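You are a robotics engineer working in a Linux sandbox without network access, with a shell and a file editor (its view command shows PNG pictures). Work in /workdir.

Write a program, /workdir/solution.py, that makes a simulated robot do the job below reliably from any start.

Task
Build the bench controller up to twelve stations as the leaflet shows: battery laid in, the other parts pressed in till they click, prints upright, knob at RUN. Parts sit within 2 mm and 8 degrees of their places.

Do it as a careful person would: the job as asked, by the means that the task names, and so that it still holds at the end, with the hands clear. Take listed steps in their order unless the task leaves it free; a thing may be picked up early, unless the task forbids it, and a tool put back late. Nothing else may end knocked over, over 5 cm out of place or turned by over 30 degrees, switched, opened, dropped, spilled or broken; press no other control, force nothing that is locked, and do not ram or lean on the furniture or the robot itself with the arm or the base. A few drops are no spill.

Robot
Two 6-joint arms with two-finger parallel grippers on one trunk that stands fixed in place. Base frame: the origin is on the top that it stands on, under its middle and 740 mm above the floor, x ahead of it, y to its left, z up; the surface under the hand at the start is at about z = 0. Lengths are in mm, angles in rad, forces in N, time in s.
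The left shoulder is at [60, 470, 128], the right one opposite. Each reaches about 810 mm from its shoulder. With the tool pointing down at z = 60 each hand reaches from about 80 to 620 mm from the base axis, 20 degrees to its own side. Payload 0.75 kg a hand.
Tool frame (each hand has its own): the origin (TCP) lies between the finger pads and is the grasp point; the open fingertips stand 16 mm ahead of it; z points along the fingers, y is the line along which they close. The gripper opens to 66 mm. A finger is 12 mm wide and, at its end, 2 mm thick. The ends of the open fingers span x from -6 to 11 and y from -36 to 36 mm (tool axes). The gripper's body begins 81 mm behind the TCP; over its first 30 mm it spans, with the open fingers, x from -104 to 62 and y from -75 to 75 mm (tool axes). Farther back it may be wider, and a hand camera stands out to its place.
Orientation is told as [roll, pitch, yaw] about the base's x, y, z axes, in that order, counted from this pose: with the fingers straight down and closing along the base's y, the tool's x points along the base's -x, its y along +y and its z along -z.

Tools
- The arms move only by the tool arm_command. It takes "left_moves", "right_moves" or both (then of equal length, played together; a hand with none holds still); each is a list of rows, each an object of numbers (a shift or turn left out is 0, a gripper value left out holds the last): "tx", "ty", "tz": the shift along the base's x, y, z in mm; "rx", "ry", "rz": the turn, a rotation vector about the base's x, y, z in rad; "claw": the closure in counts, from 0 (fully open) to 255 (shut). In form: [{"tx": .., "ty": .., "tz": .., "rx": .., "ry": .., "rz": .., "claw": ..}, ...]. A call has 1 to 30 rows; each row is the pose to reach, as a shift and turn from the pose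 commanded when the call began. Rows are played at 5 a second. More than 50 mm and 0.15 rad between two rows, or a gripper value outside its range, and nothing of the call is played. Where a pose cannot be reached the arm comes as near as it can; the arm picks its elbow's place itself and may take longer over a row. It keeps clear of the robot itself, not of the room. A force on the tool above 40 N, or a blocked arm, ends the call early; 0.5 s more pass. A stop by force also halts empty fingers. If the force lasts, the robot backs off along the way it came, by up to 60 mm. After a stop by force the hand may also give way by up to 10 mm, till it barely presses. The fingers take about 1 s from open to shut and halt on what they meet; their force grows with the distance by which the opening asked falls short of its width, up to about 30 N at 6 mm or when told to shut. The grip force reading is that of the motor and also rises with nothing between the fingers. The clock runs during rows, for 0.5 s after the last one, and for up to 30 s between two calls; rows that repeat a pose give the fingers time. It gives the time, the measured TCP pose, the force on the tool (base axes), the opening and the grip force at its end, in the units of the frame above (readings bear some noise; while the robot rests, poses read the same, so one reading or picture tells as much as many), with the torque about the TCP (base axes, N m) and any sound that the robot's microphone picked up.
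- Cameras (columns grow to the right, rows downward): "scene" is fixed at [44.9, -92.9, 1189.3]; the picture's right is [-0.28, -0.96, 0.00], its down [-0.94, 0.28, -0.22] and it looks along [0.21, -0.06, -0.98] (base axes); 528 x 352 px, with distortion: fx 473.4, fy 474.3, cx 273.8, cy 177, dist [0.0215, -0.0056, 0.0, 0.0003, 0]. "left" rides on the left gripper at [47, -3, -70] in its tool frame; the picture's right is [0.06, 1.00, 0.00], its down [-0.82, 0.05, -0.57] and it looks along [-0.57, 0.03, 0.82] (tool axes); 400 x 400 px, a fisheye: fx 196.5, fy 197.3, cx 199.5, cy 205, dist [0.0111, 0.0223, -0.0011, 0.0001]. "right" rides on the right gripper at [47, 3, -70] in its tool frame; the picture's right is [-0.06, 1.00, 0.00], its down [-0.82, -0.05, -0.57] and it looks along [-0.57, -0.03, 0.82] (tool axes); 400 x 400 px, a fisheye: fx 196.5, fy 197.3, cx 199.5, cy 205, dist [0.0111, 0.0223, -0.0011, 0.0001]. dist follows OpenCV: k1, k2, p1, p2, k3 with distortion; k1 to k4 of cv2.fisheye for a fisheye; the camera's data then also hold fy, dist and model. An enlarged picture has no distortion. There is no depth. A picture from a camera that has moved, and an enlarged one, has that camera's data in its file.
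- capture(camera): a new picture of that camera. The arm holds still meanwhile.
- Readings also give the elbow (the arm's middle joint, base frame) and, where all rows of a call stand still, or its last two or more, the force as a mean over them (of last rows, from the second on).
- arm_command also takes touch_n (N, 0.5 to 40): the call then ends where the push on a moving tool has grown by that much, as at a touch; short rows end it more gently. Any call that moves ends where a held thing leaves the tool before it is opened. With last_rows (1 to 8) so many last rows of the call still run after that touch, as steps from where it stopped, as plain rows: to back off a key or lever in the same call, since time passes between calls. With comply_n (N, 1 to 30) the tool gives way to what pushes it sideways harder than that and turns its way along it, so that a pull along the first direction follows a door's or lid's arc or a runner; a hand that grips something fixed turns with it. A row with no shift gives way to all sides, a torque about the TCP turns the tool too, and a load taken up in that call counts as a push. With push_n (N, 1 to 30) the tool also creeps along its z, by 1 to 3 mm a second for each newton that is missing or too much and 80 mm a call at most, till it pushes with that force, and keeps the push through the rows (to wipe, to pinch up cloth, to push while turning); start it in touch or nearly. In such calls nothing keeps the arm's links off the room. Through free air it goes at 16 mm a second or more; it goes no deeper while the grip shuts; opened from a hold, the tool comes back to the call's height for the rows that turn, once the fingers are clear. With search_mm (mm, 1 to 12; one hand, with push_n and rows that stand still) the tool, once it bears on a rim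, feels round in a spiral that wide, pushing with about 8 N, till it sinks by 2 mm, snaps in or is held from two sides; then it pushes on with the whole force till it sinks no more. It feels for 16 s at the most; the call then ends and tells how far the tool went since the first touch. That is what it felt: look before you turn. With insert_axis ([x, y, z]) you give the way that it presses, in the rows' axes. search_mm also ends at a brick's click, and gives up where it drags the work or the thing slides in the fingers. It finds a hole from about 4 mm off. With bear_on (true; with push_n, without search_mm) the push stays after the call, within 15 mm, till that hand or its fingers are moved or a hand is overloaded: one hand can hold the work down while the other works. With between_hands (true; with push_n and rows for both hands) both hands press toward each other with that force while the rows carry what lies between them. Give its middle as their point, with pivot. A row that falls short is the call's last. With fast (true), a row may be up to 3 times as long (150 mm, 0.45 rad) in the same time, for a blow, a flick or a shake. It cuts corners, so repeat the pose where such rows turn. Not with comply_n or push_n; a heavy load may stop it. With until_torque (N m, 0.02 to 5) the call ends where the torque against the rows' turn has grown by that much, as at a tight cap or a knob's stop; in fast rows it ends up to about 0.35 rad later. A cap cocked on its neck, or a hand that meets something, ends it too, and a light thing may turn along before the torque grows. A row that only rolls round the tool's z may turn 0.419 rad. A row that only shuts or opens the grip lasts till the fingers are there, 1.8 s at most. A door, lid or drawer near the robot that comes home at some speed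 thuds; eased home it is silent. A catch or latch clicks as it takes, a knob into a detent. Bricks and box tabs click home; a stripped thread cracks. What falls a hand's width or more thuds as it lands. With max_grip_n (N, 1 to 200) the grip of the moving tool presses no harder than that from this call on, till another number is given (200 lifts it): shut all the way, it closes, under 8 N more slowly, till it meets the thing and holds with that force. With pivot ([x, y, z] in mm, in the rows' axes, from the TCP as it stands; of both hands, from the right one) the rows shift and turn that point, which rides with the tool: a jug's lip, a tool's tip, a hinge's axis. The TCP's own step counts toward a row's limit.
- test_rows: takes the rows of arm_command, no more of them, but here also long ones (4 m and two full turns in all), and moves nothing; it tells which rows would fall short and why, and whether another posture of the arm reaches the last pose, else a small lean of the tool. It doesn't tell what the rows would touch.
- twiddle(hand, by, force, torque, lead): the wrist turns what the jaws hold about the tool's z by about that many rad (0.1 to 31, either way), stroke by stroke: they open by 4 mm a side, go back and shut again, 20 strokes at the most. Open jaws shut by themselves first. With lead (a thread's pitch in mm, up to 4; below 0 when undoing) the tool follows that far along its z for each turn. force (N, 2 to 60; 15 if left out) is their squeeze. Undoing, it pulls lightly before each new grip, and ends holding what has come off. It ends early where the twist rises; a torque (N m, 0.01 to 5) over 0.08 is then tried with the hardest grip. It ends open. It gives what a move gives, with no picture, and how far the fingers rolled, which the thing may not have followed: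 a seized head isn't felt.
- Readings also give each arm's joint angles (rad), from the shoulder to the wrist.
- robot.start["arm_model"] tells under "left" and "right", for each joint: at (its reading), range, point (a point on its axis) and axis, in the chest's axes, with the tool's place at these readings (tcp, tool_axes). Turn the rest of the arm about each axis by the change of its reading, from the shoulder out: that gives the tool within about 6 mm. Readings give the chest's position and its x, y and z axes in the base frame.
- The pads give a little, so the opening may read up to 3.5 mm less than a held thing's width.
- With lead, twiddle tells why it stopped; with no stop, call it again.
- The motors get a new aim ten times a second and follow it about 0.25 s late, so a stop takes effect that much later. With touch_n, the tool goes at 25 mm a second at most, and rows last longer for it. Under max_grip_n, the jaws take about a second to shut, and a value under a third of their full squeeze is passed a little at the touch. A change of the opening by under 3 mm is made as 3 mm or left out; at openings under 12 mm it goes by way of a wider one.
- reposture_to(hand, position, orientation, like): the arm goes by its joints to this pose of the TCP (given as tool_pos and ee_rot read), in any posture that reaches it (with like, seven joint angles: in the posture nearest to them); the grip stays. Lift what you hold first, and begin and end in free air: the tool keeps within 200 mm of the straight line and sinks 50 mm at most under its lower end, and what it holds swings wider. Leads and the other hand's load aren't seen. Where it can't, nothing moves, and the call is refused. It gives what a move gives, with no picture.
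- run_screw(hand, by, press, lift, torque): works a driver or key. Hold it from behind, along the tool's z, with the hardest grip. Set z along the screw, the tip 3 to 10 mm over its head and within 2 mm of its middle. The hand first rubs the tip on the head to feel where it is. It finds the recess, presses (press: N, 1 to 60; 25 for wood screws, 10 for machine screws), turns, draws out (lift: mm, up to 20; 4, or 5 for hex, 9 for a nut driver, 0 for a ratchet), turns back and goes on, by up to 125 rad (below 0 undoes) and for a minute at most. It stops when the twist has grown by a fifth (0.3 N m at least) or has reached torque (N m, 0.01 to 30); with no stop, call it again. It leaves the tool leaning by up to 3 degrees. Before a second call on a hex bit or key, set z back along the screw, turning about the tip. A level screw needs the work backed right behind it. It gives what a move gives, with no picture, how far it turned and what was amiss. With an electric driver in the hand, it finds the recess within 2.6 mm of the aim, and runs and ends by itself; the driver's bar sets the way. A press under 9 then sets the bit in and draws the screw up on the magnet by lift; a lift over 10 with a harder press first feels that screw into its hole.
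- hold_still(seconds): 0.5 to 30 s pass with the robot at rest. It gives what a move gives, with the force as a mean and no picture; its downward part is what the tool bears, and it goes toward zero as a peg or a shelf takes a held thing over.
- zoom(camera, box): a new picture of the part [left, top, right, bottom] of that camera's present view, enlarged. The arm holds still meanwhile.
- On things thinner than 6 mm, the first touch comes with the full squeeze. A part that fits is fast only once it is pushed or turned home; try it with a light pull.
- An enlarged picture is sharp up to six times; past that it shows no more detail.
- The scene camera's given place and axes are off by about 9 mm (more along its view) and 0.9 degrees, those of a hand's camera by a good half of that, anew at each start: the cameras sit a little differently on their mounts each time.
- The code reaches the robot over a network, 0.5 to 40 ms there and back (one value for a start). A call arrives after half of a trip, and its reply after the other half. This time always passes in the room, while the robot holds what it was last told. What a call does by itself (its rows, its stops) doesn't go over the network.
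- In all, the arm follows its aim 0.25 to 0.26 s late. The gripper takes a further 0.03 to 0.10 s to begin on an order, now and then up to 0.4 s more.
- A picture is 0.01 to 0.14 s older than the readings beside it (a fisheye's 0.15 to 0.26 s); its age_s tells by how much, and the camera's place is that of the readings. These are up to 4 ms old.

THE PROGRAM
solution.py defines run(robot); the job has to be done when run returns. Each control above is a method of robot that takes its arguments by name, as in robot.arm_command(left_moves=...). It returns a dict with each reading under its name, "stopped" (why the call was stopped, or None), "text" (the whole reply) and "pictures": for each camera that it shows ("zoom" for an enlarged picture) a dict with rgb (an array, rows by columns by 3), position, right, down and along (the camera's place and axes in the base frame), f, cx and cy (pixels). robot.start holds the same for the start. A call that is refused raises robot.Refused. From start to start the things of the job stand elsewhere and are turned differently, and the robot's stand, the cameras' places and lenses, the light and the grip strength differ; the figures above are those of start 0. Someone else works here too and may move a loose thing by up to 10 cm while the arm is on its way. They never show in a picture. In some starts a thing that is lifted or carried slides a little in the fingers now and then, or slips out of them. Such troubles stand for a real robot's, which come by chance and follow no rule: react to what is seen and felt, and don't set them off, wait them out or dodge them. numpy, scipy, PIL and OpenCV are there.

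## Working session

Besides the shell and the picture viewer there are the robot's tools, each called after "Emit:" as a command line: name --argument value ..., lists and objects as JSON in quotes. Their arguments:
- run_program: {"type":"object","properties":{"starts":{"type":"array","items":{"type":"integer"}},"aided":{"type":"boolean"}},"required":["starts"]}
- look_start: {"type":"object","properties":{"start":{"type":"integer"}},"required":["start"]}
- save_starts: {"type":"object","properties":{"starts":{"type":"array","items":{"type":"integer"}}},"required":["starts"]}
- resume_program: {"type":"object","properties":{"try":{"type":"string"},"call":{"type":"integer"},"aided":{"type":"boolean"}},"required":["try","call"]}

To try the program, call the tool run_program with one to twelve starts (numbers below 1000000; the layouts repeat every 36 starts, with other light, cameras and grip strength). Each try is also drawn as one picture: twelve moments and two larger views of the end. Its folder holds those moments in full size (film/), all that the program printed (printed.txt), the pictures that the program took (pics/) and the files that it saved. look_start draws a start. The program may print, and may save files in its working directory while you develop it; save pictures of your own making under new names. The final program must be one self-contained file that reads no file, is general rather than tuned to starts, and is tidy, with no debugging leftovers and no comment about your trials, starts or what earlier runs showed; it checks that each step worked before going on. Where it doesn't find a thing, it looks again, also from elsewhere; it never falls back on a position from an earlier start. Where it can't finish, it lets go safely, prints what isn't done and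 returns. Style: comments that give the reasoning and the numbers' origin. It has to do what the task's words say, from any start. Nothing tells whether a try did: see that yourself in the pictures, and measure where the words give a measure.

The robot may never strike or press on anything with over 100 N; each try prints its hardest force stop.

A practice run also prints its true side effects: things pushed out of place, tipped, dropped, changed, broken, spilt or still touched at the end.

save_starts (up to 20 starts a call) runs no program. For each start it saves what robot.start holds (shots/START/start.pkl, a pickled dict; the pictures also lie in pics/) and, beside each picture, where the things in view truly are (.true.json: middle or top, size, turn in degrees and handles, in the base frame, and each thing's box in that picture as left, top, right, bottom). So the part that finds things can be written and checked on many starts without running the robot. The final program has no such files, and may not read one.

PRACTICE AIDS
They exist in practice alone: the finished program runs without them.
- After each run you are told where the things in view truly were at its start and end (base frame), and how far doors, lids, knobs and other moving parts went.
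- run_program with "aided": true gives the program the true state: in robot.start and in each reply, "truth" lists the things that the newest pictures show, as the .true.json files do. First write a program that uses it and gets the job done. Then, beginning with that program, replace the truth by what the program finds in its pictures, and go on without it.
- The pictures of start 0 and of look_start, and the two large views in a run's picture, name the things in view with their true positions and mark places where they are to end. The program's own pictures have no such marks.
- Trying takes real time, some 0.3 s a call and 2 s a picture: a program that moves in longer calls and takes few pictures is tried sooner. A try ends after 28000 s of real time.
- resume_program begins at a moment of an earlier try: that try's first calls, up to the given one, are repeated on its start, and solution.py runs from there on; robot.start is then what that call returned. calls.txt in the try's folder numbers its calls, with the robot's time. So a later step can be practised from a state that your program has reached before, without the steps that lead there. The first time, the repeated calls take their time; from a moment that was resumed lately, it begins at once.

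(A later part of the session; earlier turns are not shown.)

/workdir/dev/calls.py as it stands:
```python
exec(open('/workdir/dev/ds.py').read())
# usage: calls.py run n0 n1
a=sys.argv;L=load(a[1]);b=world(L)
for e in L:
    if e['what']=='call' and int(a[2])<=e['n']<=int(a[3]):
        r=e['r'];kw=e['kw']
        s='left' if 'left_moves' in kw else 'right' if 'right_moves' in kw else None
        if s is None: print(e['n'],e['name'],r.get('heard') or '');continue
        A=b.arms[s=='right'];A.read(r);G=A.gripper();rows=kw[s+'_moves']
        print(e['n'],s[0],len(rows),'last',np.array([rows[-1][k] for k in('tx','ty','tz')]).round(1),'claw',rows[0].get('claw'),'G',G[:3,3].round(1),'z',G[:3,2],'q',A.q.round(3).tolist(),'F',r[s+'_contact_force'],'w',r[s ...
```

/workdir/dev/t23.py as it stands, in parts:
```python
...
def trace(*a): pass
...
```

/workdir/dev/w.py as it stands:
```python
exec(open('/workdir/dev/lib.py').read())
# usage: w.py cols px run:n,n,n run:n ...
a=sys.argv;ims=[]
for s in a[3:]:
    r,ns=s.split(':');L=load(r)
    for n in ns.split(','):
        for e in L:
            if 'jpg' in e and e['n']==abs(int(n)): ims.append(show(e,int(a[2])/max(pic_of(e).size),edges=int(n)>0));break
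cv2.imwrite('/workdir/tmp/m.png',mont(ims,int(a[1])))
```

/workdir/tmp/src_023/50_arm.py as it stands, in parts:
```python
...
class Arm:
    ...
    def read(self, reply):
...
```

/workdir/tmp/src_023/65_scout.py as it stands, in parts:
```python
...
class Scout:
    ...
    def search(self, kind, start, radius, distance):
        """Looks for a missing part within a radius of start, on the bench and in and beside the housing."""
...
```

```bash
cd /workdir && export OMP_NUM_THREADS=1 && python dev/calls.py 023_start46 766 779 | cut -c1-200; echo; python dev/calls.py 023_start46 799 805 | cut -c1-200; echo; python dev/calls.py 023_start82 522 529 | cut -c1-200; echo; python dev/calls.py 023_start53 1112 1122 | cut -c1-200;  python dev/calls.py 023_start53 1164 1167 | cut -c1-200; cat dev/t16.py
```

```text
766 r 16 last [-247.5 -384.7  159.7] claw None G [ 272.3 -463.7  270.7] z [ 0.09  0.02 -1.  ] q [0.025, -0.515, 1.863, -0.008, 1.764, -1.482] F [3.4, 0.3, 2.3] w 66.0   
767 l 16 last [ 253.2 -465.3 -199.1] claw 131 G [515.2  10.7  53.7] z [-0.11 -0.57 -0.82] q [-0.625, 1.016, 0.565, -0.592, 1.305, 0.745] F [-9.8, 7.5, -0.6] w 32.0   
768 hold_still 
770 l 4 last [  3.3   5.4 -26.8] claw None G [518.7  12.4  31.8] z [-0.12 -0.57 -0.82] q [-0.619, 1.052, 0.566, -0.601, 1.284, 0.753] F [0.6, 0.0, 2.1] w 32.0   
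771 hold_still 
773 l 5 last [ -1.8  -8.5 -15.4] claw None G [520.3   8.1  21.3] z [-0.11 -0.58 -0.81] q [-0.622, 1.072, 0.566, -0.611, 1.256, 0.777] F [-6.2, 6.5, 5.9] w 32.0   
774 l 1 last [-1.8 -0.5 -6. ] claw None G [521.3   6.3  20.9] z [-0.11 -0.58 -0.81] q [-0.623, 1.083, 0.547, -0.609, 1.258, 0.763] F [-9.4, 8.1, 9.0] w 32.3   
775 l 1 last [-3.9  1.3 -8. ] claw None G [521.2   6.   20.7] z [-0.1  -0.58 -0.81] q [-0.624, 1.07, 0.575, -0.613, 1.238, 0.769] F [7.3, -3.5, 15.8] w 32.3   
776 l 6 last [ 1.8 -1.  62.8] claw None G [512.6   7.4  42.8] z [-0.12 -0.56 -0.82] q [-0.632, 1.043, 0.545, -0.59, 1.31, 0.739] F [13.5, -9.0, -0.8] w 32.0   
777 l 8 last [-40.7  38.5  82.9] claw 0 G [503.5  27.5  91.9] z [ 0.07 -0.35 -0.93] q [-0.72, 0.852, 0.668, -0.247, 1.316, 0.724] F [-7.3, 8.4, -3.3] w 66.0  stopped in row 6 (left hand):  
778 l 6 last [-1.3  0.9 50.4] claw None G [508.5  27.3 127.6] z [ 0.08 -0.37 -0.92] q [-0.71, 0.889, 0.485, -0.258, 1.442, 0.691] F [12.6, -10.4, 2.3] w 66.0   
779 l 13 last [ 14.8  84.3 -25.4] claw 0 G [514.5 102.2 110. ] z [ 0.01 -0.62 -0.78] q [-0.484, 0.591, 1.196, -0.679, 1.081, -0.26] F [8.9, -5.3, -0.8] w 66.0   

799 hold_still 
801 l 5 last [ -4.  -10.9  -8.4] claw None G [523.9  18.8  22. ] z [-0.04 -0.47 -0.88] q [-0.647, 0.996, 0.671, -0.457, 1.212, -2.816] F [0.6, 2.5, 2.8] w 42.6   
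802 l 1 last [-4.7 -3.9 -6.2] claw None G [524.4  16.7  20.1] z [-0.03 -0.48 -0.88] q [-0.648, 1.0, 0.673, -0.462, 1.2, -2.819] F [1.0, 3.4, 3.3] w 42.2   
803 l 1 last [-5.3 -1.6 -4.4] claw None G [524.   17.3  17.5] z [-0.04 -0.48 -0.88] q [-0.647, 1.004, 0.673, -0.463, 1.202, -2.838] F [11.4, -3.0, 6.0] w 42.2   
804 l 1 last [-3.6 -1.9 -2.9] claw None G [523.7  18.   16.9] z [-0.04 -0.47 -0.88] q [-0.647, 1.004, 0.674, -0.461, 1.204, -2.844] F [1.3, 2.7, 3.4] w 42.2   
805 l 6 last [ 3.1  1.5 60.7] claw None G [511.   11.9  46. ] z [-0.07 -0.45 -0.89] q [-0.668, 1.005, 0.567, -0.437, 1.331, -2.88] F [3.2, -1.4, -4.0] w 42.6   

522 l 4 last [  1.9   4.8 -14.7] claw None G [505.3  29.3  33.9] z [-0.01 -0.28 -0.96] q [-0.717, 0.988, 0.586, -0.245, 1.376, 2.745] F [6.5, -4.9, 1.0] w 48.8   
523 hold_still 
525 l 5 last [ -2.4  -2.3 -34.4] claw None G [512.2  32.8  15.2] z [-0.   -0.3  -0.95] q [-0.703, 0.988, 0.652, -0.259, 1.297, 2.751] F [5.5, -1.8, 8.4] w 48.8   
526 l 1 last [-6.6 -7.1  1.4] claw None G [512.4  33.3  15.8] z [-0.   -0.29 -0.96] q [-0.705, 0.999, 0.625, -0.248, 1.32, 2.748] F [-4.0, 7.6, 3.2] w 48.8   
527 l 1 last [-7.2 -3.8 -5. ] claw None G [512.   32.7  15.5] z [-0.01 -0.29 -0.96] q [-0.704, 1.001, 0.624, -0.254, 1.32, 2.748] F [9.8, -0.7, 11.5] w 48.5   
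528 l 1 last [-5.  -4.3 -1.6] claw None G [511.9  32.3  15.6] z [-0.01 -0.29 -0.96] q [-0.704, 1.008, 0.61, -0.255, 1.331, 2.754] F [-2.5, 9.4, 7.9] w 48.5   
529 l 6 last [ 4.9  1.6 60.1] claw None G [500.3  24.3  44.5] z [-0.02 -0.28 -0.96] q [-0.728, 1.002, 0.522, -0.245, 1.43, 2.723] F [12.2, -7.8, -2.1] w 48.7   

1112 r 5 last [  0.2   0.5 -16.9] claw None G [ 543.5 -174.2   13.4] z [ 0.01  0.   -1.  ] q [0.566, 0.863, 0.868, -0.017, 1.375, -1.548] F [1.6, 1.1, 1.4] w 55.0   
1113 r 1 last [-0.9 -0.9 -0.8] claw None G [ 541.5 -175.2   10.5] z [ 0. -0. -1.] q [0.567, 0.864, 0.876, -0.017, 1.376, -1.538] F [3.1, 2.6, 1.6] w 55.0   
1114 r 1 last [ 2.1  0.9 13.6] claw None G [ 539.5 -175.7   10.8] z [-0.01 -0.01 -1.  ] q [0.568, 0.864, 0.876, -0.017, 1.385, -1.544] F [-3.4, -2.2, -3.1] w 55.0   
1115 r 1 last [ 2.7 -1.9  1. ] claw None G [ 542.6 -174.1   11.6] z [ 0.01 -0.   -1.  ] q [0.567, 0.862, 0.876, -0.017, 1.37, -1.545] F [9.0, 6.1, -0.2] w 55.0   
1116 r 1 last [0. 0. 0.] claw 255 G [ 541.7 -175.4   12.1] z [-0. -0. -1.] q [0.565, 0.863, 0.873, -0.015, 1.38, -1.551] F [-2.0, -2.5, -0.5] w 36.8   
1117 hold_still 
1119 r 6 last [-0.7 -1.3 48. ] claw None G [ 542.2 -175.2   55.7] z [-0.01 -0.01 -1.  ] q [0.565, 0.855, 0.741, -0.014, 1.531, -1.556] F [0.7, 0.6, -2.9] w 36.8   
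1120 r 20 last [-85.6  93.2  93.3] claw None G [457.2 -78.7 159.2] z [ 0.02  0.   -1.  ] q [0.787, 0.917, 0.269, -0.023, 1.912, 1.145] F [2.3, 2.1, -0.2] w 36.8   
1121 r 11 last [-48.6  39.6 -11.5] claw None G [441.3 -62.  161.1] z [ 0.01  0.01 -1.  ] q [0.823, 0.935, 0.227, -0.008, 1.936, 1.672] F [2.1, 1.3, 0.1] w 36.8   OUT
1122 hold_still 
1165 r 6 last [ 1.4 -0.1 57.1] claw None G [ 544.  -177.7   52.2] z [-0.   -0.01 -1.  ] q [0.563, 0.848, 0.767, -0.023, 1.506, -1.571] F [-0.7, -0.5, -3.7] w 36.8   
1166 r 20 last [-86.2  96.9  86.6] claw None G [459.1 -81.5 148.5] z [ 0.   -0.02 -1.  ] q [0.784, 0.956, 0.23, -0.029, 1.937, 1.065] F [-0.6, 0.1, -0.2] w 36.8   OUT
1167 hold_still 
exec(open('/workdir/dev/ds.py').read())
for spec in sys.argv[1:]:
    run,ns=spec.split(':');L=load(run);b=world(L)
    for n in map(int,ns.split(',')):
        e=[e for e in L if e['what']=='call' and e['n']==n][0];P=([dict(parts=[])]+[p for p in L if p['what']=='parts' and p['n']<=n])[-1]
        b.parts=[Part(KIND[k],T) for k,T,_ in P['parts']]
        s='left' if 'left_moves' in e['kw'] else 'right';A=b.arms[s=='right'];A.read(e['r']);G=A.gripper();room=b.room()
        F=np.array(e['r'][s+'_contact_force']);M=np.array(e['r'][s+'_ft_torque'])*1e3
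        print(run,n,'G',G[:3,3].round(),'x',G[:3,0],'F',F,'M',M,'lever(tool)',(np.cross(F,M)/(F@F))@G[:3,:3],'Ftool',F@G[:3,:3],'w',A.opening)
        for name,pts in(('body',BODY_POINTS),('fing',finger_points(A.opening))):
            W=apply(G,pts);d=room.distances(W)
            for i in np.argsort(d.min(1))[:2]:
                j=d[i].argmin();print('   ',name,round(d[i,j],1),'box',room.halves[i].round(),'pt',pts[j].round(),W[j].round())
            print('    z',W[:,2].min().round(1),pts[W[:,2].argmin()])
        J=A.links(A.q)[1];print('    fore',room.distances(np.linspace(J[2],J[3],20)).min().round())
```

```bash
cd /workdir && export OMP_NUM_THREADS=1 && python dev/t16.py 023_start46:773,774,775,777,801,803,804 023_start82:525,527,528 | cut -c1-220; ls runs/023_start46/film runs/023_start82/film; awk '$1>=765 && $1<=830' runs/023_start46/trace.txt | cut -c1-200;  awk '$1>=516 && $1<=551' runs/023_start82/trace.txt | cut -c1-200
```

```text
023_start46 773 G [520.   8.  21.] x [-0.32  0.79 -0.52] F [-6.2  6.5  5.9] M [  60.  200. -140.] lever(tool) [  9.56 -14.1   16.01] Ftool [ 4.06 -6.14 -7.83] w 32.0
    body 10.8 box [212. 155.  75.] pt [-26.  75. -97.] [610.  58.  93.]
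    body 14.1 box [0. 0. 0.] pt [  59.  -18. -108.] [497. 113.  83.]
    z 55.4 [ 59.  18. -86.]
    fing 1.1 box [11. 22. 11.] pt [  5. -16.   0.] [504.   9.  23.]
    fing 4.8 box [147. 113.  42.] pt [ 20. -47. -68.] [477.  53.  79.]
    z 13.9 [ 5.1 17.5  0. ]
    fore 118.0
023_start46 774 G [521.   6.  21.] x [-0.33  0.79 -0.52] F [-9.4  8.1  9. ] M [-110.  150.  -40.] lever(tool) [-1.13 -7.3   5.91] Ftool [  4.78  -9.61 -10.95] w 32.3
    body 9.8 box [212. 155.  75.] pt [-26.  75. -97.] [611.  57.  93.]
    body 13.7 box [0. 0. 0.] pt [  59.  -18. -108.] [497. 111.  83.]
    z 55.0 [ 59.  18. -86.]
    fing 0.7 box [11. 22. 11.] pt [  5. -16.   0.] [505.   7.  23.]
    fing 5.4 box [147. 113.  42.] pt [ 20. -47. -68.] [478.  51.  79.]
    z 13.4 [ 5.1  17.65  0.  ]
    fore 116.0
023_start46 775 G [521.   6.  21.] x [-0.33  0.79 -0.52] F [ 7.3 -3.5 15.8] M [  60.  350. -130.] lever(tool) [  5.41 -16.22  -8.95] Ftool [-13.43   1.85 -11.47] w 32.3
    body 10.4 box [212. 155.  75.] pt [-26.  75. -97.] [610.  58.  92.]
    body 12.8 box [0. 0. 0.] pt [  59.  -18. -108.] [496. 111.  82.]
    z 54.4 [ 59.  18. -86.]
    fing 0.5 box [11. 22. 11.] pt [  5. -16.   0.] [504.   7.  22.]
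    fing 4.9 box [147. 113.  42.] pt [ 20. -47. -68.] [477.  51.  78.]
    z 13.3 [ 5.1  17.65  0.  ]
    fore 116.0
023_start46 777 G [504.  28.  92.] x [-0.14  0.92 -0.36] F [-7.3  8.4 -3.3] M [-20.  40. -20.] lever(tool) [-0.18 -0.37  1.05] Ftool [ 9.95 -5.96 -0.39] w 66.0
    body 53.1 box [0. 0. 0.] pt [ 59. -18. -86.] [472. 109. 151.]
    body 66.1 box [147. 113.  42.] pt [ 59. -18. -86.] [472. 109. 151.]
    z 150.7 [ 59. -18. -86.]
    fing 4.6 box [147. 113.  42.] pt [  5. -34.   0.] [469.  27.  90.]
    fing 49.9 box [0. 0. 0.] pt [ 19. -37. -42.] [461.  54. 124.]
    z 89.6 [  5.1 -34.5   0. ]
    fore 197.0
023_start46 801 G [524.  19.  22.] x [ 0.65 -0.68  0.34] F [0.6 2.5 2.8] M [   0.  260. -200.] lever(tool) [-57.41  63.28 -10.34] Ftool [-0.36 -0.93 -3.67] w 42.6
    body 9.0 box [0. 0. 0.] pt [ -81.   22. -110.] [458. 113.  99.]
    body 17.6 box [147. 113.  42.] pt [ -81.   22. -110.] [458. 113.  99.]
    z 68.2 [-107.  -44. -110.]
    fing 5.4 box [11. 22. 11.] pt [-5. 21.  0.] [504.  10.  27.]
    fing 7.3 box [147. 113.  42.] pt [-17.  46. -54.] [480.  30.  79.]
    z 12.7 [ -5.1 -22.8   0. ]
    fore 124.0
023_start46 803 G [524.  17.  18.] x [ 0.67 -0.66  0.33] F [11.4 -3.   6. ] M [ 300.  760. -160.] lever(tool) [-11.35  24.11 -57.02] Ftool [11.64 -4.61 -4.27] w 42.2
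    body 6.2 box [0. 0. 0.] pt [ -81.   22. -110.] [457. 111.  95.]
    body 12.8 box [147. 113.  42.] pt [ -81.   22. -110.] [457. 111.  95.]
    z 63.6 [-107.  -44. -110.]
    fing 1.6 box [11. 22. 11.] pt [-5. 21.  0.] [505.   8.  23.]
    fing 4.4 box [147. 113.  42.] pt [-20.  52. -68.] [475.  32.  89.]
    z 8.0 [ -5.1 -22.6   0. ]
    fore 120.0
023_start46 804 G [524.  18.  17.] x [ 0.68 -0.66  0.33] F [1.3 2.7 3.4] M [180. 660. 120.] lever(tool) [-72.04  62.02 -22.84] Ftool [ 0.2  -1.35 -4.32] w 42.2
    body 6.5 box [0. 0. 0.] pt [ -81.   22. -110.] [457. 111.  95.]
    body 12.8 box [147. 113.  42.] pt [ -81.   22. -110.] [457. 111.  95.]
    z 63.6 [-107.  -44. -110.]
    fing 1.0 box [11. 22. 11.] pt [-5. 21.  0.] [505.   9.  23.]
    fing 4.0 box [147. 113.  42.] pt [-20.  52. -68.] [475.  33.  88.]
    z 7.4 [ -5.1 -22.6   0. ]
    fore 120.0
023_start82 525 G [512.  33.  15.] x [ 0.97 -0.25  0.08] F [ 5.5 -1.8  8.4] M [-110.  280.  -90.] lever(tool) [-18.3   13.03 -11.02] Ftool [ 6.39  2.63 -7.5 ] w 48.8
    body 11.8 box [0. 0. 0.] pt [ -55.  -44. -110.] [471. 120. 103.]
    body 23.0 box [147. 113.  42.] pt [ -81.  -22. -110.] [440. 106. 108.]
    z 84.2 [-26. -75. -97.]
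    fing 0.2 box [11. 22. 11.] pt [ 0. 24.  0.] [506.  10.  22.]
    fing 4.8 box [147. 113.  42.] pt [-28.  31. -68.] [477.  32.  87.]
    z 7.3 [ -5.1 -25.9   0. ]
    fore 127.0
023_start82 527 G [512.  33.  16.] x [ 0.96 -0.26  0.07] F [ 9.8 -0.7 11.5] M [-260.  650.  -20.] lever(tool) [-26.42  27.52 -22.11] Ftool [ 10.44   1.28 -10.87] w 48.5
    body 12.2 box [0. 0. 0.] pt [ -55.  -44. -110.] [471. 119. 105.]
    body 24.1 box [147. 113.  42.] pt [-107.  -22. -110.] [415. 112. 107.]
    z 85.4 [-26. -75. -97.]
    fing 0.4 box [11. 22. 11.] pt [ 0. 24.  0.] [506.  10.  22.]
    fing 5.1 box [147. 113.  42.] pt [-28.  31. -68.] [477.  31.  87.]
    z 7.9 [ -5.1  -25.75   0.  ]
    fore 128.0
023_start82 528 G [512.  32.  16.] x [ 0.96 -0.26  0.07] F [-2.5  9.4  7.9] M [-480.  290.   50.] lever(tool) [ -3.37  31.43 -16.2 ] Ftool [ -4.34  -5.75 -10.25] w 48.5
    body 12.3 box [0. 0. 0.] pt [ -55.  -44. -110.] [472. 119. 105.]
    body 24.4 box [147. 113.  42.] pt [ -81.  -22. -110.] [441. 106. 109.]
    z 85.6 [-26. -75. -97.]
    fing 0.5 box [11. 22. 11.] pt [ 0. 24.  0.] [505.  10.  22.]
    fing 5.2 box [147. 113.  42.] pt [-28.  31. -68.] [477.  31.  87.]
    z 8.0 [ -5.1  -25.75   0.  ]
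    fore 128.0
runs/023_start46/film:
00_0s.png
01_46s.png
02_101s.png
03_166s.png
04_268s.png
05_412s.png
06_665s.png
07_827s.png
08_1048s.png
09_1292s.png
10_1591s.png
11_1925s.png

runs/023_start82/film:
00_0s.png
01_40s.png
02_81s.png
03_138s.png
04_225s.png
05_315s.png
06_486s.png
07_638s.png
08_789s.png
09_973s.png
10_1137s.png
11_1373s.png
 765  903.8 plan cost 26.6
 765  903.8 CARRY bay 6 left w 29.0 [513.6  19.   11.5] -> [183.  -28.9  11. ] tilts [35, 35] lead 102
 772  918.0 pre 0.69 [ 0.1 -0.  -0.1 -0.1 -0.1 -0.1] miss [ 1.6  5.3 18.2] 32.0
 775  920.9 SETBACK bay 6 the fingers did not get round the module
 777  924.4    > stopped in row 6 (left hand): the force on the tool passed its limit at 40 N (the readings are from after the stop); the commanded pose is now the measured one
 777  924.4 SETBACK bay 6 stopped in row 6 (left hand): the force on the tool passed its limit at 40 N (the readings are from after the stop)
 781  930.4 SHOVE right [512.8  13.9  11.2] [513.3 -31.3  12. ] [513.   -1.3  12. ] [-0.   0.4 -0.9]
 793  960.6 plan cost 17.7
 793  960.6 CARRY bay 6 left w 25.0 [512.1  24.5  11.8] -> [ 85. 166.  11.] tilts [28, 28] lead 90
 800  974.8 pre 0.51 [ 0.1  0.1  0.5 -0.   0.1  0.3] miss [5.6 9.6 8.9] 42.9
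 804  978.5 SETBACK bay 6 the fingers did not get round the module
 808  983.3 plan cost 20.3
 808  983.3 CARRY bay 6 left w 31.0 [512.9  25.1  11.2] -> [191. -15.  11.] tilts [16, 16] lead 53
 815  998.8 pre 0.65 [-0.1  0.1 -0.  -0.2  0.   0.2] miss [-1.4  3.8 19.8] 48.5
 820 1003.8 shut 22.1 31.2 [ 3.2 -0.  -0. ]
 825 1014.6 put [-0.8 -1.   3.2 -0.2  0.1 -0.2] 3.0
 829 1019.0 plan cost 9.3
 829 1019.0 CARRY bay 6 right w 44 [168.4 -17.3  10.7] -> [ 398.9 -592.    11. ] tilts [0, 0] lead 52
 516  714.4 plan cost 19.3
 516  714.4 CARRY bay 6 left w 31.0 [514.4  20.6  11.7] -> [191. -15.  11.] tilts [16, 16] lead 100
 524  730.5 pre 0.67 [ 0.1  0.2  0.1 -0.2  0.1 -0. ] miss [ 1.6  4.  21.2] 48.8
 528  734.2 SETBACK bay 6 the fingers did not get round the module
 532  738.9 plan cost 22.4
 532  738.9 CARRY bay 6 left w 31.0 [514.8  19.6  10.8] -> [183.  -28.9  11. ] tilts [35, 35] lead 50
 539  750.9 pre 0.69 [-0.3  0.1 -0.1  0.  -0.1 -0.1] miss [-0.5  6.8 14.7] 37.7
 543  755.0 shut 21.1 33.1 [-0.2 -0.  -0.2]
 547  764.2 put [-0.5  1.4  1.4  0.4 -0.2 -0. ] 2.6
 551  767.9 plan cost 9.3
 551  767.9 CARRY bay 6 right w 44 [170.4  -5.9  11.4] -> [ 413.9 -592.    11. ] tilts [0, 0] lead 50
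```

```bash
cd /workdir && export OMP_NUM_THREADS=1 && awk '$1>=945 && $1<=1062' runs/023_start46/trace.txt | cut -c1-170; 
```

```text
 945 1201.2    > heard: snap
 945 1201.2 press 6 [-0.4  0.7 -1.   0.2 -0.4  0.1] [1.7, 0.3, 8.7]
 948 1204.6 DONE terminal 2 snap False
 948 1204.6 plan cost 1.1
 948 1204.6 CARRY terminal 3 right w 16 [ 321.1 -385.5    9.7] -> [277.6 -80.2  58. ] tilts [0, 0] lead 49
 954 1211.3 pre 0.75 [-0.2  0.1  0.1 -0.   0.   0.3] miss [ 0.8 -0.1 20.7] 34.0
 956 1214.0 shut 14.9 31.3 [-0.3  0.   0.3]
 958 1215.0 learn 0.67 [-0.4  0.3 -0.1  0.  -0.  -2.2]
 964 1226.2 held 1.15 shift 0.14
 965 1226.2 socket 0.78 100 [ 0.3 -0.4  0.1 -0.  -0.1 -0. ]
 972 1231.8 near [ 0.5 -0.5  9.6 -0.1 -0.1  0.1]
 973 1233.3 press 0 [-0.8  2.8  4.2  0.6 -0.3  0.3] [0.0, -1.2, 4.4]
 974 1234.0 press 6 [-0.7  2.9  4.2  0.7 -0.4  0.3] [0.2, 0.5, 14.2]
 975 1236.3 press 12 [ 0.4  3.3  4.3  0.9 -0.3  0.4] [-2.0, -5.2, 18.0]
 976 1238.7 press 18 [ 0.3  0.5  1.1  0.6 -0.2  0.2] [1.2, 1.4, 24.3]
 977 1239.4 press 24 [ 0.3 -0.6 -1.1  0.5 -0.2  0.1] [1.8, 1.4, 23.8]
 978 1240.1 press 30 [ 0.5 -0.6 -1.   0.5 -0.3  0.1] [0.6, -2.4, 28.3]
 979 1240.8 press 36 [ 0.5 -0.7 -0.9  0.5 -0.3  0.1] [1.7, -0.5, 34.5]
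 986 1248.9 press 0 [ 0.7  1.4  5.1  0.5 -0.   0.2] [-1.0, -0.5, 9.0]
 987 1249.6 press 6 [ 0.7  1.2  5.1  0.6 -0.1  0.2] [-0.4, -2.5, 18.2]
 988 1250.3 press 12 [ 0.6  0.1  4.9  0.7 -0.1  0.2] [0.2, -0.9, 23.7]
 990 1252.8 POKED 
 994 1257.3 press 0 [-0.6  2.4  5.6  0.4 -0.1  0.1] [-0.4, 2.5, 11.9]
 995 1258.0 press 6 [-0.5  1.6  5.5  0.7 -0.4  0. ] [-2.3, -3.1, 15.4]
 996 1258.7 press 12 [-0.5  1.3  5.4  0.6 -0.5  0. ] [-3.7, -3.5, 20.0]
 998 1261.4 POKED 
 998 1261.4 DONE terminal 3  True
 998 1261.4 SETBACK terminal 3 the green block is not home
1034 1305.9 rummage green block [277.3 -80.5  78. ] [281.3 -78.5  76. ] 0.68 [277.3 -78.9  70.6] ev 439 6
1034 1305.9 plan cost 1.2
1034 1305.9 CARRY terminal 3 right w 16 [277.3 -78.9  70.6] -> [ 400. -600.    0.] tilts [6, 26] lead 0
1039 1325.3 shut 14.9 31.3 [ 0.8  0.  -1.1]
1044 1337.9 put [ 2.  -0.7  2.8 -0.1 -0.3 -0.1] 10.9
1048 1341.8 plan cost 1.1
1048 1341.8 CARRY terminal 3 right w 16 [ 493.7 -251.9    9.2] -> [277.6 -80.2  58. ] tilts [0, 0] lead 36
1055 1353.2 pre 0.70 [ 0.  -0.  -0.1 -0.  -0.  -0.2] miss [ 0.3  0.7 18.7] 34.0
1057 1355.9 shut 14.9 30.8 [ 0.1  0.  -1.1]
1059 1356.9 learn 0.59 [ 0.  -0.  -0.1 -0.   0.   0.3]
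```

```bash
cd /workdir && export OMP_NUM_THREADS=1 && awk '$1>=844 && $1<=880' runs/023_start53/trace.txt | cut -c1-170; echo; awk '$1>=1380 && $1<=1420' runs/023_start46/trace.txt | cut -c1-170; echo; awk '$1>=1474' runs/023_start46/trace.txt | cut -c1-170; cat src/75_slide.py
```

```text
 844 1235.4 plan cost 2.4
 844 1235.4 CARRY common terminal left w 16 [176.5 -27.7   8.8] -> [271.  106.6  58. ] tilts [0, 0] lead 30
 851 1245.1 pre 0.84 [ 0.2  0.4 -0.   0.1 -0.1  0.4] miss [-0.   0.3 21.4] 33.8
 853 1248.0 shut 14.8 29.9 [-0.2  0.  -0. ]
 855 1249.0 learn 0.47 [-0.8  0.1 -0.1 -0.   0.  -2. ]
 861 1259.3 held 0.94 shift 0.00
 862 1259.3 socket 0.87 144 [-0.4 -0.1  0.1  0.   0.  -0. ]
 863 1260.9 near [-0.4 -0.4 11.5 -0.2  0.2  0.1]
 864 1262.4 press 0 [-0.1  0.2 -0.2  0.   0.2 -0.1] [0.5, -0.8, 3.1]
 865 1263.2 press 6 [-0.2  0.3 -0.5 -0.1  0.  -0.1] [2.5, -1.8, 14.1]
 866 1263.9 press 12 [-0.5  0.2 -0.4 -0.2 -0.2  0. ] [1.9, -2.7, 19.9]
 867 1264.6 press 18 [-0.5  0.2 -0.4 -0.2 -0.2  0. ] [-0.3, -0.3, 21.3]
 868 1265.4 press 24 [-0.3 -0.3 -2.4 -0.3 -0.3 -0.1] [2.8, -4.9, 23.3]
 869 1266.1 press 30 [-0.5 -0.7 -3.7 -0.3 -0.2 -0.2] [3.2, -5.6, 31.3]

1380 1745.2 press 0 [ 0.5 -0.   1.4  0.2 -0.2  0. ] [-0.5, 2.0, 4.8]
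1381 1745.9 press 6 [ 0.5 -0.1  1.2  0.2 -0.2  0. ] [0.3, 0.5, 11.2]
1382 1746.6 press 12 [ 0.4 -0.3  1.1  0.3 -0.4 -0.1] [3.2, 3.0, 18.9]
1383 1747.3    > heard: snap
1383 1747.3 press 18 [ 0.  -0.6  0.2  0.3 -0.2  0.2] [0.8, 1.2, 21.4]
1386 1750.7 DONE knob snap False
1386 1750.7 plan cost 1.1
1386 1750.7 CARRY cover right w 12 [ 516.4 -421.4   10.2] -> [308.3 -80.2  80.5] tilts [0, 0] lead 316
1390 1760.4 lies otherwise
1390 1760.4 plan cost 1.1
1390 1760.4 CARRY cover right w 12 [ 515.6 -414.5   10.2] -> [308.3 -80.2  80.5] tilts [0, 0] lead 88
1396 1764.9 pre 0.65 [ 0.3  0.   0.2  0.   0.  -0. ] miss [ 0.4 -1.5 20.4] 30.0
1398 1767.6 shut 11.2 31.1 [-0.5 -0.  -0.6]
1400 1768.6 learn 0.75 [ 3.6 -0.2 -0.5 -0.   0.  -0.1]
1406 1779.4 held 1.01 shift 0.00
1407 1779.4 socket 0.89 30 [ 0.1 -0.1 -0.  -0.   0.  -0. ]
1413 1784.4 near [-0.1  0.1  9.7 -0.1  0.1  0.4]
1415 1786.6 down [ 0.   0.1  3.9  0.4 -0.2  0.1] [1.9, 0.4, 5.9]
1415 1786.6 press 0 [ 0.   0.1  3.9  0.4 -0.2  0.1] [1.9, 0.4, 5.9]
1416 1787.4 press 6 [-0.1 -0.1  1.4  0.2 -0.2  0. ] [-0.8, -1.1, 11.8]
1417 1788.1 press 12 [-0.1 -0.2  1.5  0.2 -0.2  0. ] [0.4, -0.6, 21.5]
1418 1788.8 press 18 [ 0.  -0.3  1.6  0.2 -0.1  0. ] [-0.2, -1.7, 23.7]
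1419 1789.5 press 24 [ 0.  -0.4  1.7  0.2 -0.1  0. ] [-2.7, -5.1, 33.9]

1474 1858.8 rummage cover [308.3 -80.2  78. ] [ 306.3 -156.2  112. ] 0.45 [307.  -84.2  94.9] ev 3312 6
1474 1858.8 plan cost 0.5
1474 1858.8 CARRY cover right w 12 [307.  -84.2  94.9] -> [  85. -195.    0.] tilts [15, 13] lead 0
1479 1879.0 pre 0.68 [-0.   2.6  0.3  0.3  0.1 -0.4] miss [-0.9  1.5 19.6] 30.0
1481 1881.7 shut 11.2 30.7 [ 0.2 -0.   0.4]
1484 1889.1 put [-0.3  0.5  2.3  0.   0.  -0.4] 4.5
1488 1892.8 plan cost 1.6
1488 1892.8 CARRY cover right w 12 [  86.6 -195.    10. ] -> [308.3 -80.2  80.5] tilts [13, 13] lead 278
1494 1897.2 pre 0.87 [ 0.1 -0.1  0.1  0.   0.  -0.1] miss [-3.9 -1.1 19.5] 30.0
1497 1900.6 shut 11.2 31.0 [-0.5  0.  -0.8]
1499 1901.7 learn 0.84 [-0.7 -0.4 -0.1 -0.1  0.  -0.3]
1504 1909.5 held 1.03 shift 0.00
1505 1909.5 socket 0.91 8 [ 0.1 -0.   0.   0.  -0.  -0. ]
1509 1912.8 near [ 0.4 -0.3  8.1  0.1 -0.3 -0.2]
1510 1914.2 press 0 [-0.4  0.2  2.1  0.1 -0.1 -0.1] [3.9, 8.0, -0.6]
1511 1914.9 press 6 [-0.6 -0.2  0.6  0.3 -0.2 -0.2] [5.6, 8.6, 6.3]
1512 1915.6 press 12 [-0.6 -0.1  0.7  0.5 -0.3 -0.1] [-0.1, -1.2, 8.0]
1513 1916.3 press 18 [-0.6 -0.1  0.7  0.5 -0.3 -0.1] [-0.6, -1.6, 13.6]
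1514 1917.0    > heard: snap
1514 1917.0 press 24 [-0.4  0.3 -0.4  0.7 -0.3 -0.2] [2.3, 2.8, 20.1]
1517 1920.4 DONE cover snap False
1519 1924.5 cpu 226.953028243
# ---------------------------------------------------------------------------------------------
# Handling the parts.
# ---------------------------------------------------------------------------------------------

def silhouette(picture, solids):
    """The mask of (solid, pose) pairs in a picture."""
    mask = np.zeros(picture.rgb.shape[:2], np.uint8)
    for solid, place in solids:
        pixels = np.clip(picture.pixels(apply(place, solid.corners)), -9999, 9999)
        cv2.fillConvexPoly(mask, cv2.convexHull(pixels.astype(np.int32)), 1)
    return mask


class SlideWatch:
    """Measures how a part sits in the fingers before it is lifted, and tells later if that has changed."""

    def __init__(self, arm):
        self.arm, self.shape = arm, arm.part.kind.shape
        self.middle = apply(inv(arm.grasp), self.shape.middle)
        picture = self.look()
        # It still stands flat, so only its place along the pads and a slight twist are in doubt.
        fit = max((self.fit(picture, [1, 0.4, 0.2, 0.001, 0.001, 0.02], reach, shift)
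                   for reach, shift in ((2, 0), (2, 3), (2, -3), (5, 0))), key=lambda fit: fit.support)
        note('learn', arm, picture, fit, name=arm.part.kind.name, grasp=arm.grasp); trace('learn %.2f' % fit.support, unstep(inv(arm.gripper()) @ fit.T @ arm.grasp) / [1, 1, 1, DEG, DEG, DEG])
        if fit.support < 0.42:  # a right fit finds over half of the edges, a wrong one a third at most
            raise Setback(f'the {arm.part.kind.name} sits askew in the fingers')
        arm.grasp, self.support = inv(fit.T) @ arm.gripper(), fit.support
        body, rim = silhouette(picture, [(solid, fit.T) for solid in self.shape.solids]), np.ones((11, 11), np.uint8)
        bare = cv2.erode(body, rim) > cv2.dilate(silhouette(picture, arm.fingers()), rim)
        self.marks = fine_detail(picture.rgb, 1.5) * bare

    def look(self):
        return self.arm.look(apply(self.arm.gripper(), self.middle), 1.1 * self.shape.radius + 10)

    def fit(self, picture, sigmas, reach, shift=0.0):
        G, T = self.arm.gripper(), self.arm.load_pose()
        along_pads = unit(np.cross(G[:3, 1], EZ))
        frame = pose(G[:3, 3], np.c_[along_pads, np.cross(EZ, along_pads), EZ])
        return fit_edges(picture, self.shape, pose(along_pads * shift) @ T, stiffness(sigmas, inv(frame) @ T),
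                         reach * picture.scale_at(G[:3, 3]), self.arm.fingers())

    def has_slid(self):
        """Dark parts lose their edges over the housing and plain ones have few marks, so either will do."""
        picture = self.look()
        fit = self.fit(picture, [0.05, 0.05, 0.05, 0.001, 0.001, 0.002], 0.6)
        match = cv2.matchTemplate(np.pad(fine_detail(picture.rgb, 1.5), 24), self.marks, cv2.TM_CCORR)
        shift = np.linalg.norm(np.array(cv2.minMaxLoc(match)[3]) - 24) / picture.scale_at(self.arm.gripper()[:3, 3])
        note('held', self.arm, picture, fit, name=self.arm.part.kind.name, grasp=self.arm.grasp); trace('held %.2f shift %.2f' % (fit.support / max(self.support, .01), shift))
        return fit.support < 0.68 * self.support and shift > 0.6  # the pads give by up to 0.5 mm
```

```bash
cd /workdir && export OMP_NUM_THREADS=1 && cat > dev/t28.py <<'EOF'
import glob,re,collections
n=0;bad=collections.Counter()
for f in sorted(glob.glob('/workdir/runs/0[12][0-9]_*/trace.txt')):
    r=f.split('/')[-2]
    if r<'018': continue
    T=open(f).read().split('CARRY')[1:]
    for t in T:
        m=re.search(r'(\d+) +[\d.]+ learn ([\d.]+) \[(.*?)\]',t)
        if not m: continue
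        n+=1;v=list(map(float,m.group(3).split()));ok=bool(re.search(r'DONE.*False',t));sb=re.search(r'SETBACK (.*)',t)
        if not ok: bad[re.sub(r'.* (has|is|sits|did|arm|the held|force) ',r'\1 ',sb.group(1))[:30] if sb else '?']+=1
        if abs(v[0])>1.6 or abs(v[5])>2.9: print(r,m.group(1),t[:22],m.group(2),v,'ok' if ok else sb and sb.group(1),t.count('near'),t.count('POKED'))
print(n,bad)
EOF
python dev/t28.py
```

```text
018_start38 776  terminal 1 left w 16  0.63 [1.7, -0.1, -0.1, -0.0, 0.0, 0.1] terminal 1 stopped in row 10 (left hand): the force on the tool passed its limit at 42 N (the readings are from after the stop) 1 0
018_start38 938  terminal 1 left w 16  0.66 [-1.8, 0.1, 0.2, 0.1, 0.0, 0.5] terminal 1 stopped in row 8 (left hand): the force on the tool passed its limit at 42 N (the readings are from after the stop) 1 0
019_start36 1062  cover right w 12 [ 42 0.56 [-1.9, 0.2, -0.7, 0.0, 0.1, 0.3] cover the cover is not home 1 2
019_start37 624  terminal 2 left w 16  0.79 [4.4, -0.0, 0.0, 0.0, 0.0, -1.8] ok 1 0
020_start42 765  terminal 3 right w 16 0.58 [-1.8, -0.0, -0.1, -0.0, -0.0, 0.4] ok 1 0
020_start44 860  terminal 1 left w 20  0.61 [1.8, 0.5, -0.3, 0.0, 0.0, 0.2] ok 1 0
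023_start46 1400  cover right w 12 [ 51 0.75 [3.6, -0.2, -0.5, -0.0, 0.0, -0.1] cover the cover is not home 1 2
023_start51 557  bay 6 right w 6 [148. 0.57 [-1.9, -0.6, -0.4, -0.3, -0.0, 1.1] ok 1 0
023_start51 588  terminal 1 left w 20  0.67 [2.7, 0.2, 0.2, 0.0, -0.0, 0.2] ok 1 0
023_start80 294  bay 2 right w 6 [98.7 0.80 [1.7, 0.3, -0.0, 0.0, 0.0, 0.1] ok 1 0
023_start80 940  knob right w 10.4 [ 4 0.73 [-1.7, -0.1, -0.4, -0.1, 0.0, -0.3] ok 1 0
540 Counter({'has slid in the fingers': 43, '?': 12, 'force on the tool passed its l': 11, 'arm fell short': 6, 'is not home': 5, 'the held thing left the tool': 2, 'arm was blocked': 1})
```

```bash
cd /workdir && export OMP_NUM_THREADS=1 && python dev/w.py 3 420 023_start46:1396,1400,1499 019_start36:1062 019_start37:624 023_start51:588; cat src/30_vision.py | sed -n 60,157p
```

```text
        seen = inv(picture.camera) @ T
        k, points, out, outline = shape.edges_from(inv(seen)[:3, 3])
        in_camera = apply(seen, points)
        keep = picture.holds(picture.project(in_camera)) & (in_camera[:, 2] > 20)
        if covered:
            keep &= ~np.isin(shape.tag[k], list(covered))
        for solid, place in blockers:
            back = inv(place)
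            keep &= ~solid.hides(apply(back @ T, points), apply(back, picture.camera[:3, 3]), 0.5)
        self.picture, self.shape = picture, shape
        self.index, self.points, self.outline = k[keep], points[keep], outline[keep]
        self.pixels = picture.project(in_camera[keep])
        half = shape.along[self.index] * shape.length[self.index, None] / 2
        self.half = picture.project(apply(seen, self.points + half)) - self.pixels
        self.normal = unit(self.half[:, ::-1] * [1, -1])
        outward = picture.project(apply(seen, self.points + 0.1 * out[keep])) - self.pixels
        self.normal[(self.normal * outward).sum(1) < 0] *= -1

    def candidates(self, reach, most=4):
        """Offsets (px) and strengths (0 to 1) of the clearest steps across each piece."""
        across = np.arange(-math.ceil(reach) - 8, math.ceil(reach) + 9)
        line = self.pixels[:, None] + across[:, None] * self.normal[:, None]
        profile = np.mean([sample(self.picture.rgb, line + t * self.half[:, None])
                           for t in np.linspace(-0.86, 0.86, 7)], 0)
        # Taking off the broad slope leaves sharp steps and drops soft shadows.
        broad, narrow = (ndimage.gaussian_filter1d(profile, width, axis=1, order=1, mode='nearest')
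                         for width in (4.0, 1.0))
        fall, contrast = -narrow, self.shape.contrast[self.index]
        slope = np.where(contrast.any(1)[:, None], (fall * contrast[:, None]).sum(2),
                         np.linalg.norm(fall, axis=2))
        a, b, c = slope[:, 6:-8], slope[:, 7:-7], slope[:, 8:-6]
        floor = 0.8 + 0.006 * profile[:, 7:-7].mean(2)  # what grain gives, in grey levels a pixel
        sharp = b - np.maximum((broad * unit(narrow)).sum(2), 0)[:, 7:-7]
        clear = np.where((b > a) & (b >= c) & (sharp > 0), sharp / floor, 0)
        offset = across[7:-7] + 0.5 * (a - c) / np.minimum(a - 2 * b + c, -1e-6)
        best = np.argsort(-clear, 1)[:, :most]
        clear, offset = np.take_along_axis(clear, best, 1), np.take_along_axis(offset, best, 1)
        # Sharpening leaves faint echoes beside a strong step, so each counts against the strongest.
        strength = clear ** 2 / (clear ** 2 + 1 + (0.25 * clear[:, :1]) ** 2)
        return np.where(clear > 0, offset, 0), strength

    def match(self, T, offset, strength, spread):
        """The normal equations for a step from pose T, and how well each piece is found there.

        Each piece is drawn to all its candidates by their likelihood, so clutter and missing
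        edges do little harm.
        """
        picture, seen = self.picture, inv(self.picture.camera) @ T
        X = apply(seen, self.points)
        miss = offset - ((picture.project(X) - self.pixels) * self.normal).sum(1)[:, None]
        like = strength * np.exp(-0.5 * (miss / spread) ** 2)
        share = like / (like.sum(1, keepdims=True) + 0.15)
        depth = -(self.normal * X[:, :2]).sum(1) / X[:, 2]
        push = np.c_[self.normal, depth] * (picture.f / X[:, 2:]) @ seen[:3, :3]
        noise = max(spread, 1.0)  # pieces of one edge err together, so none is trusted to under a pixel
        J = np.c_[push, np.cross(self.points, push)] / noise
        slack = np.hypot(0.8, 0.15 * picture.f / X[:, 2:])  # the shapes are true to about 0.15 mm
        return ((J * share.sum(1)[:, None]).T @ J, J.T @ (share * miss).sum(1) / noise,
                (strength * np.exp(-0.5 * (miss / slack) ** 2)).max(1))


class Fit:
    """A shape's pose in the base frame as found in one picture.

    support is the share of its edges that were found, count how many were looked for, and
    information the inverse covariance that they give, for a step in the shape's own frame.
    """

    def __init__(self, T, support=0.0, count=0, information=None, edges=None, found=None):
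        self.T, self.support, self.count = T, support, count
        self.information, self.edges, self.found = information, edges, found


def fit_views(views, shape, T, hold, reach, covered=(), prior=None):
    """Moves the pose T till the shape's edges lie on those in the views; returns a fit for each.

    A view is a picture and its blockers. The search begins `reach` pixels to either side and
    narrows by halves. `hold` (see stiffness) ties the result to `prior`, or to T.
    """
    prior = T if prior is None else prior
    while True:
        sights = [Edges(picture, shape, T, blockers, covered) for picture, blockers in views]
        sights = [(edges, *edges.candidates(reach + 1)) for edges in sights if len(edges.index) >= 8]
        if not sights:
            return [Fit(T)]
        for spread in np.maximum(reach * np.array([0.6, 0.5, 0.4, 0.3]), 0.6):
            information, pull, found = zip(*[edges.match(T, *steps, spread) for edges, *steps in sights])
            T = T @ step(np.linalg.solve(sum(information) + hold.T @ hold,
                                         sum(pull) - hold.T @ hold @ unstep(inv(prior) @ T)))
        if reach <= 2:
            return [Fit(T, f.mean(), len(f), i, sight[0], f) for sight, i, f in zip(sights, information, found)]
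        reach = max(reach / 2, 2)


def fit_edges(picture, shape, T, hold, reach, blockers=(), covered=(), prior=None):
    return fit_views([(picture, blockers)], shape, T, hold, reach, covered, prior)[0]
```

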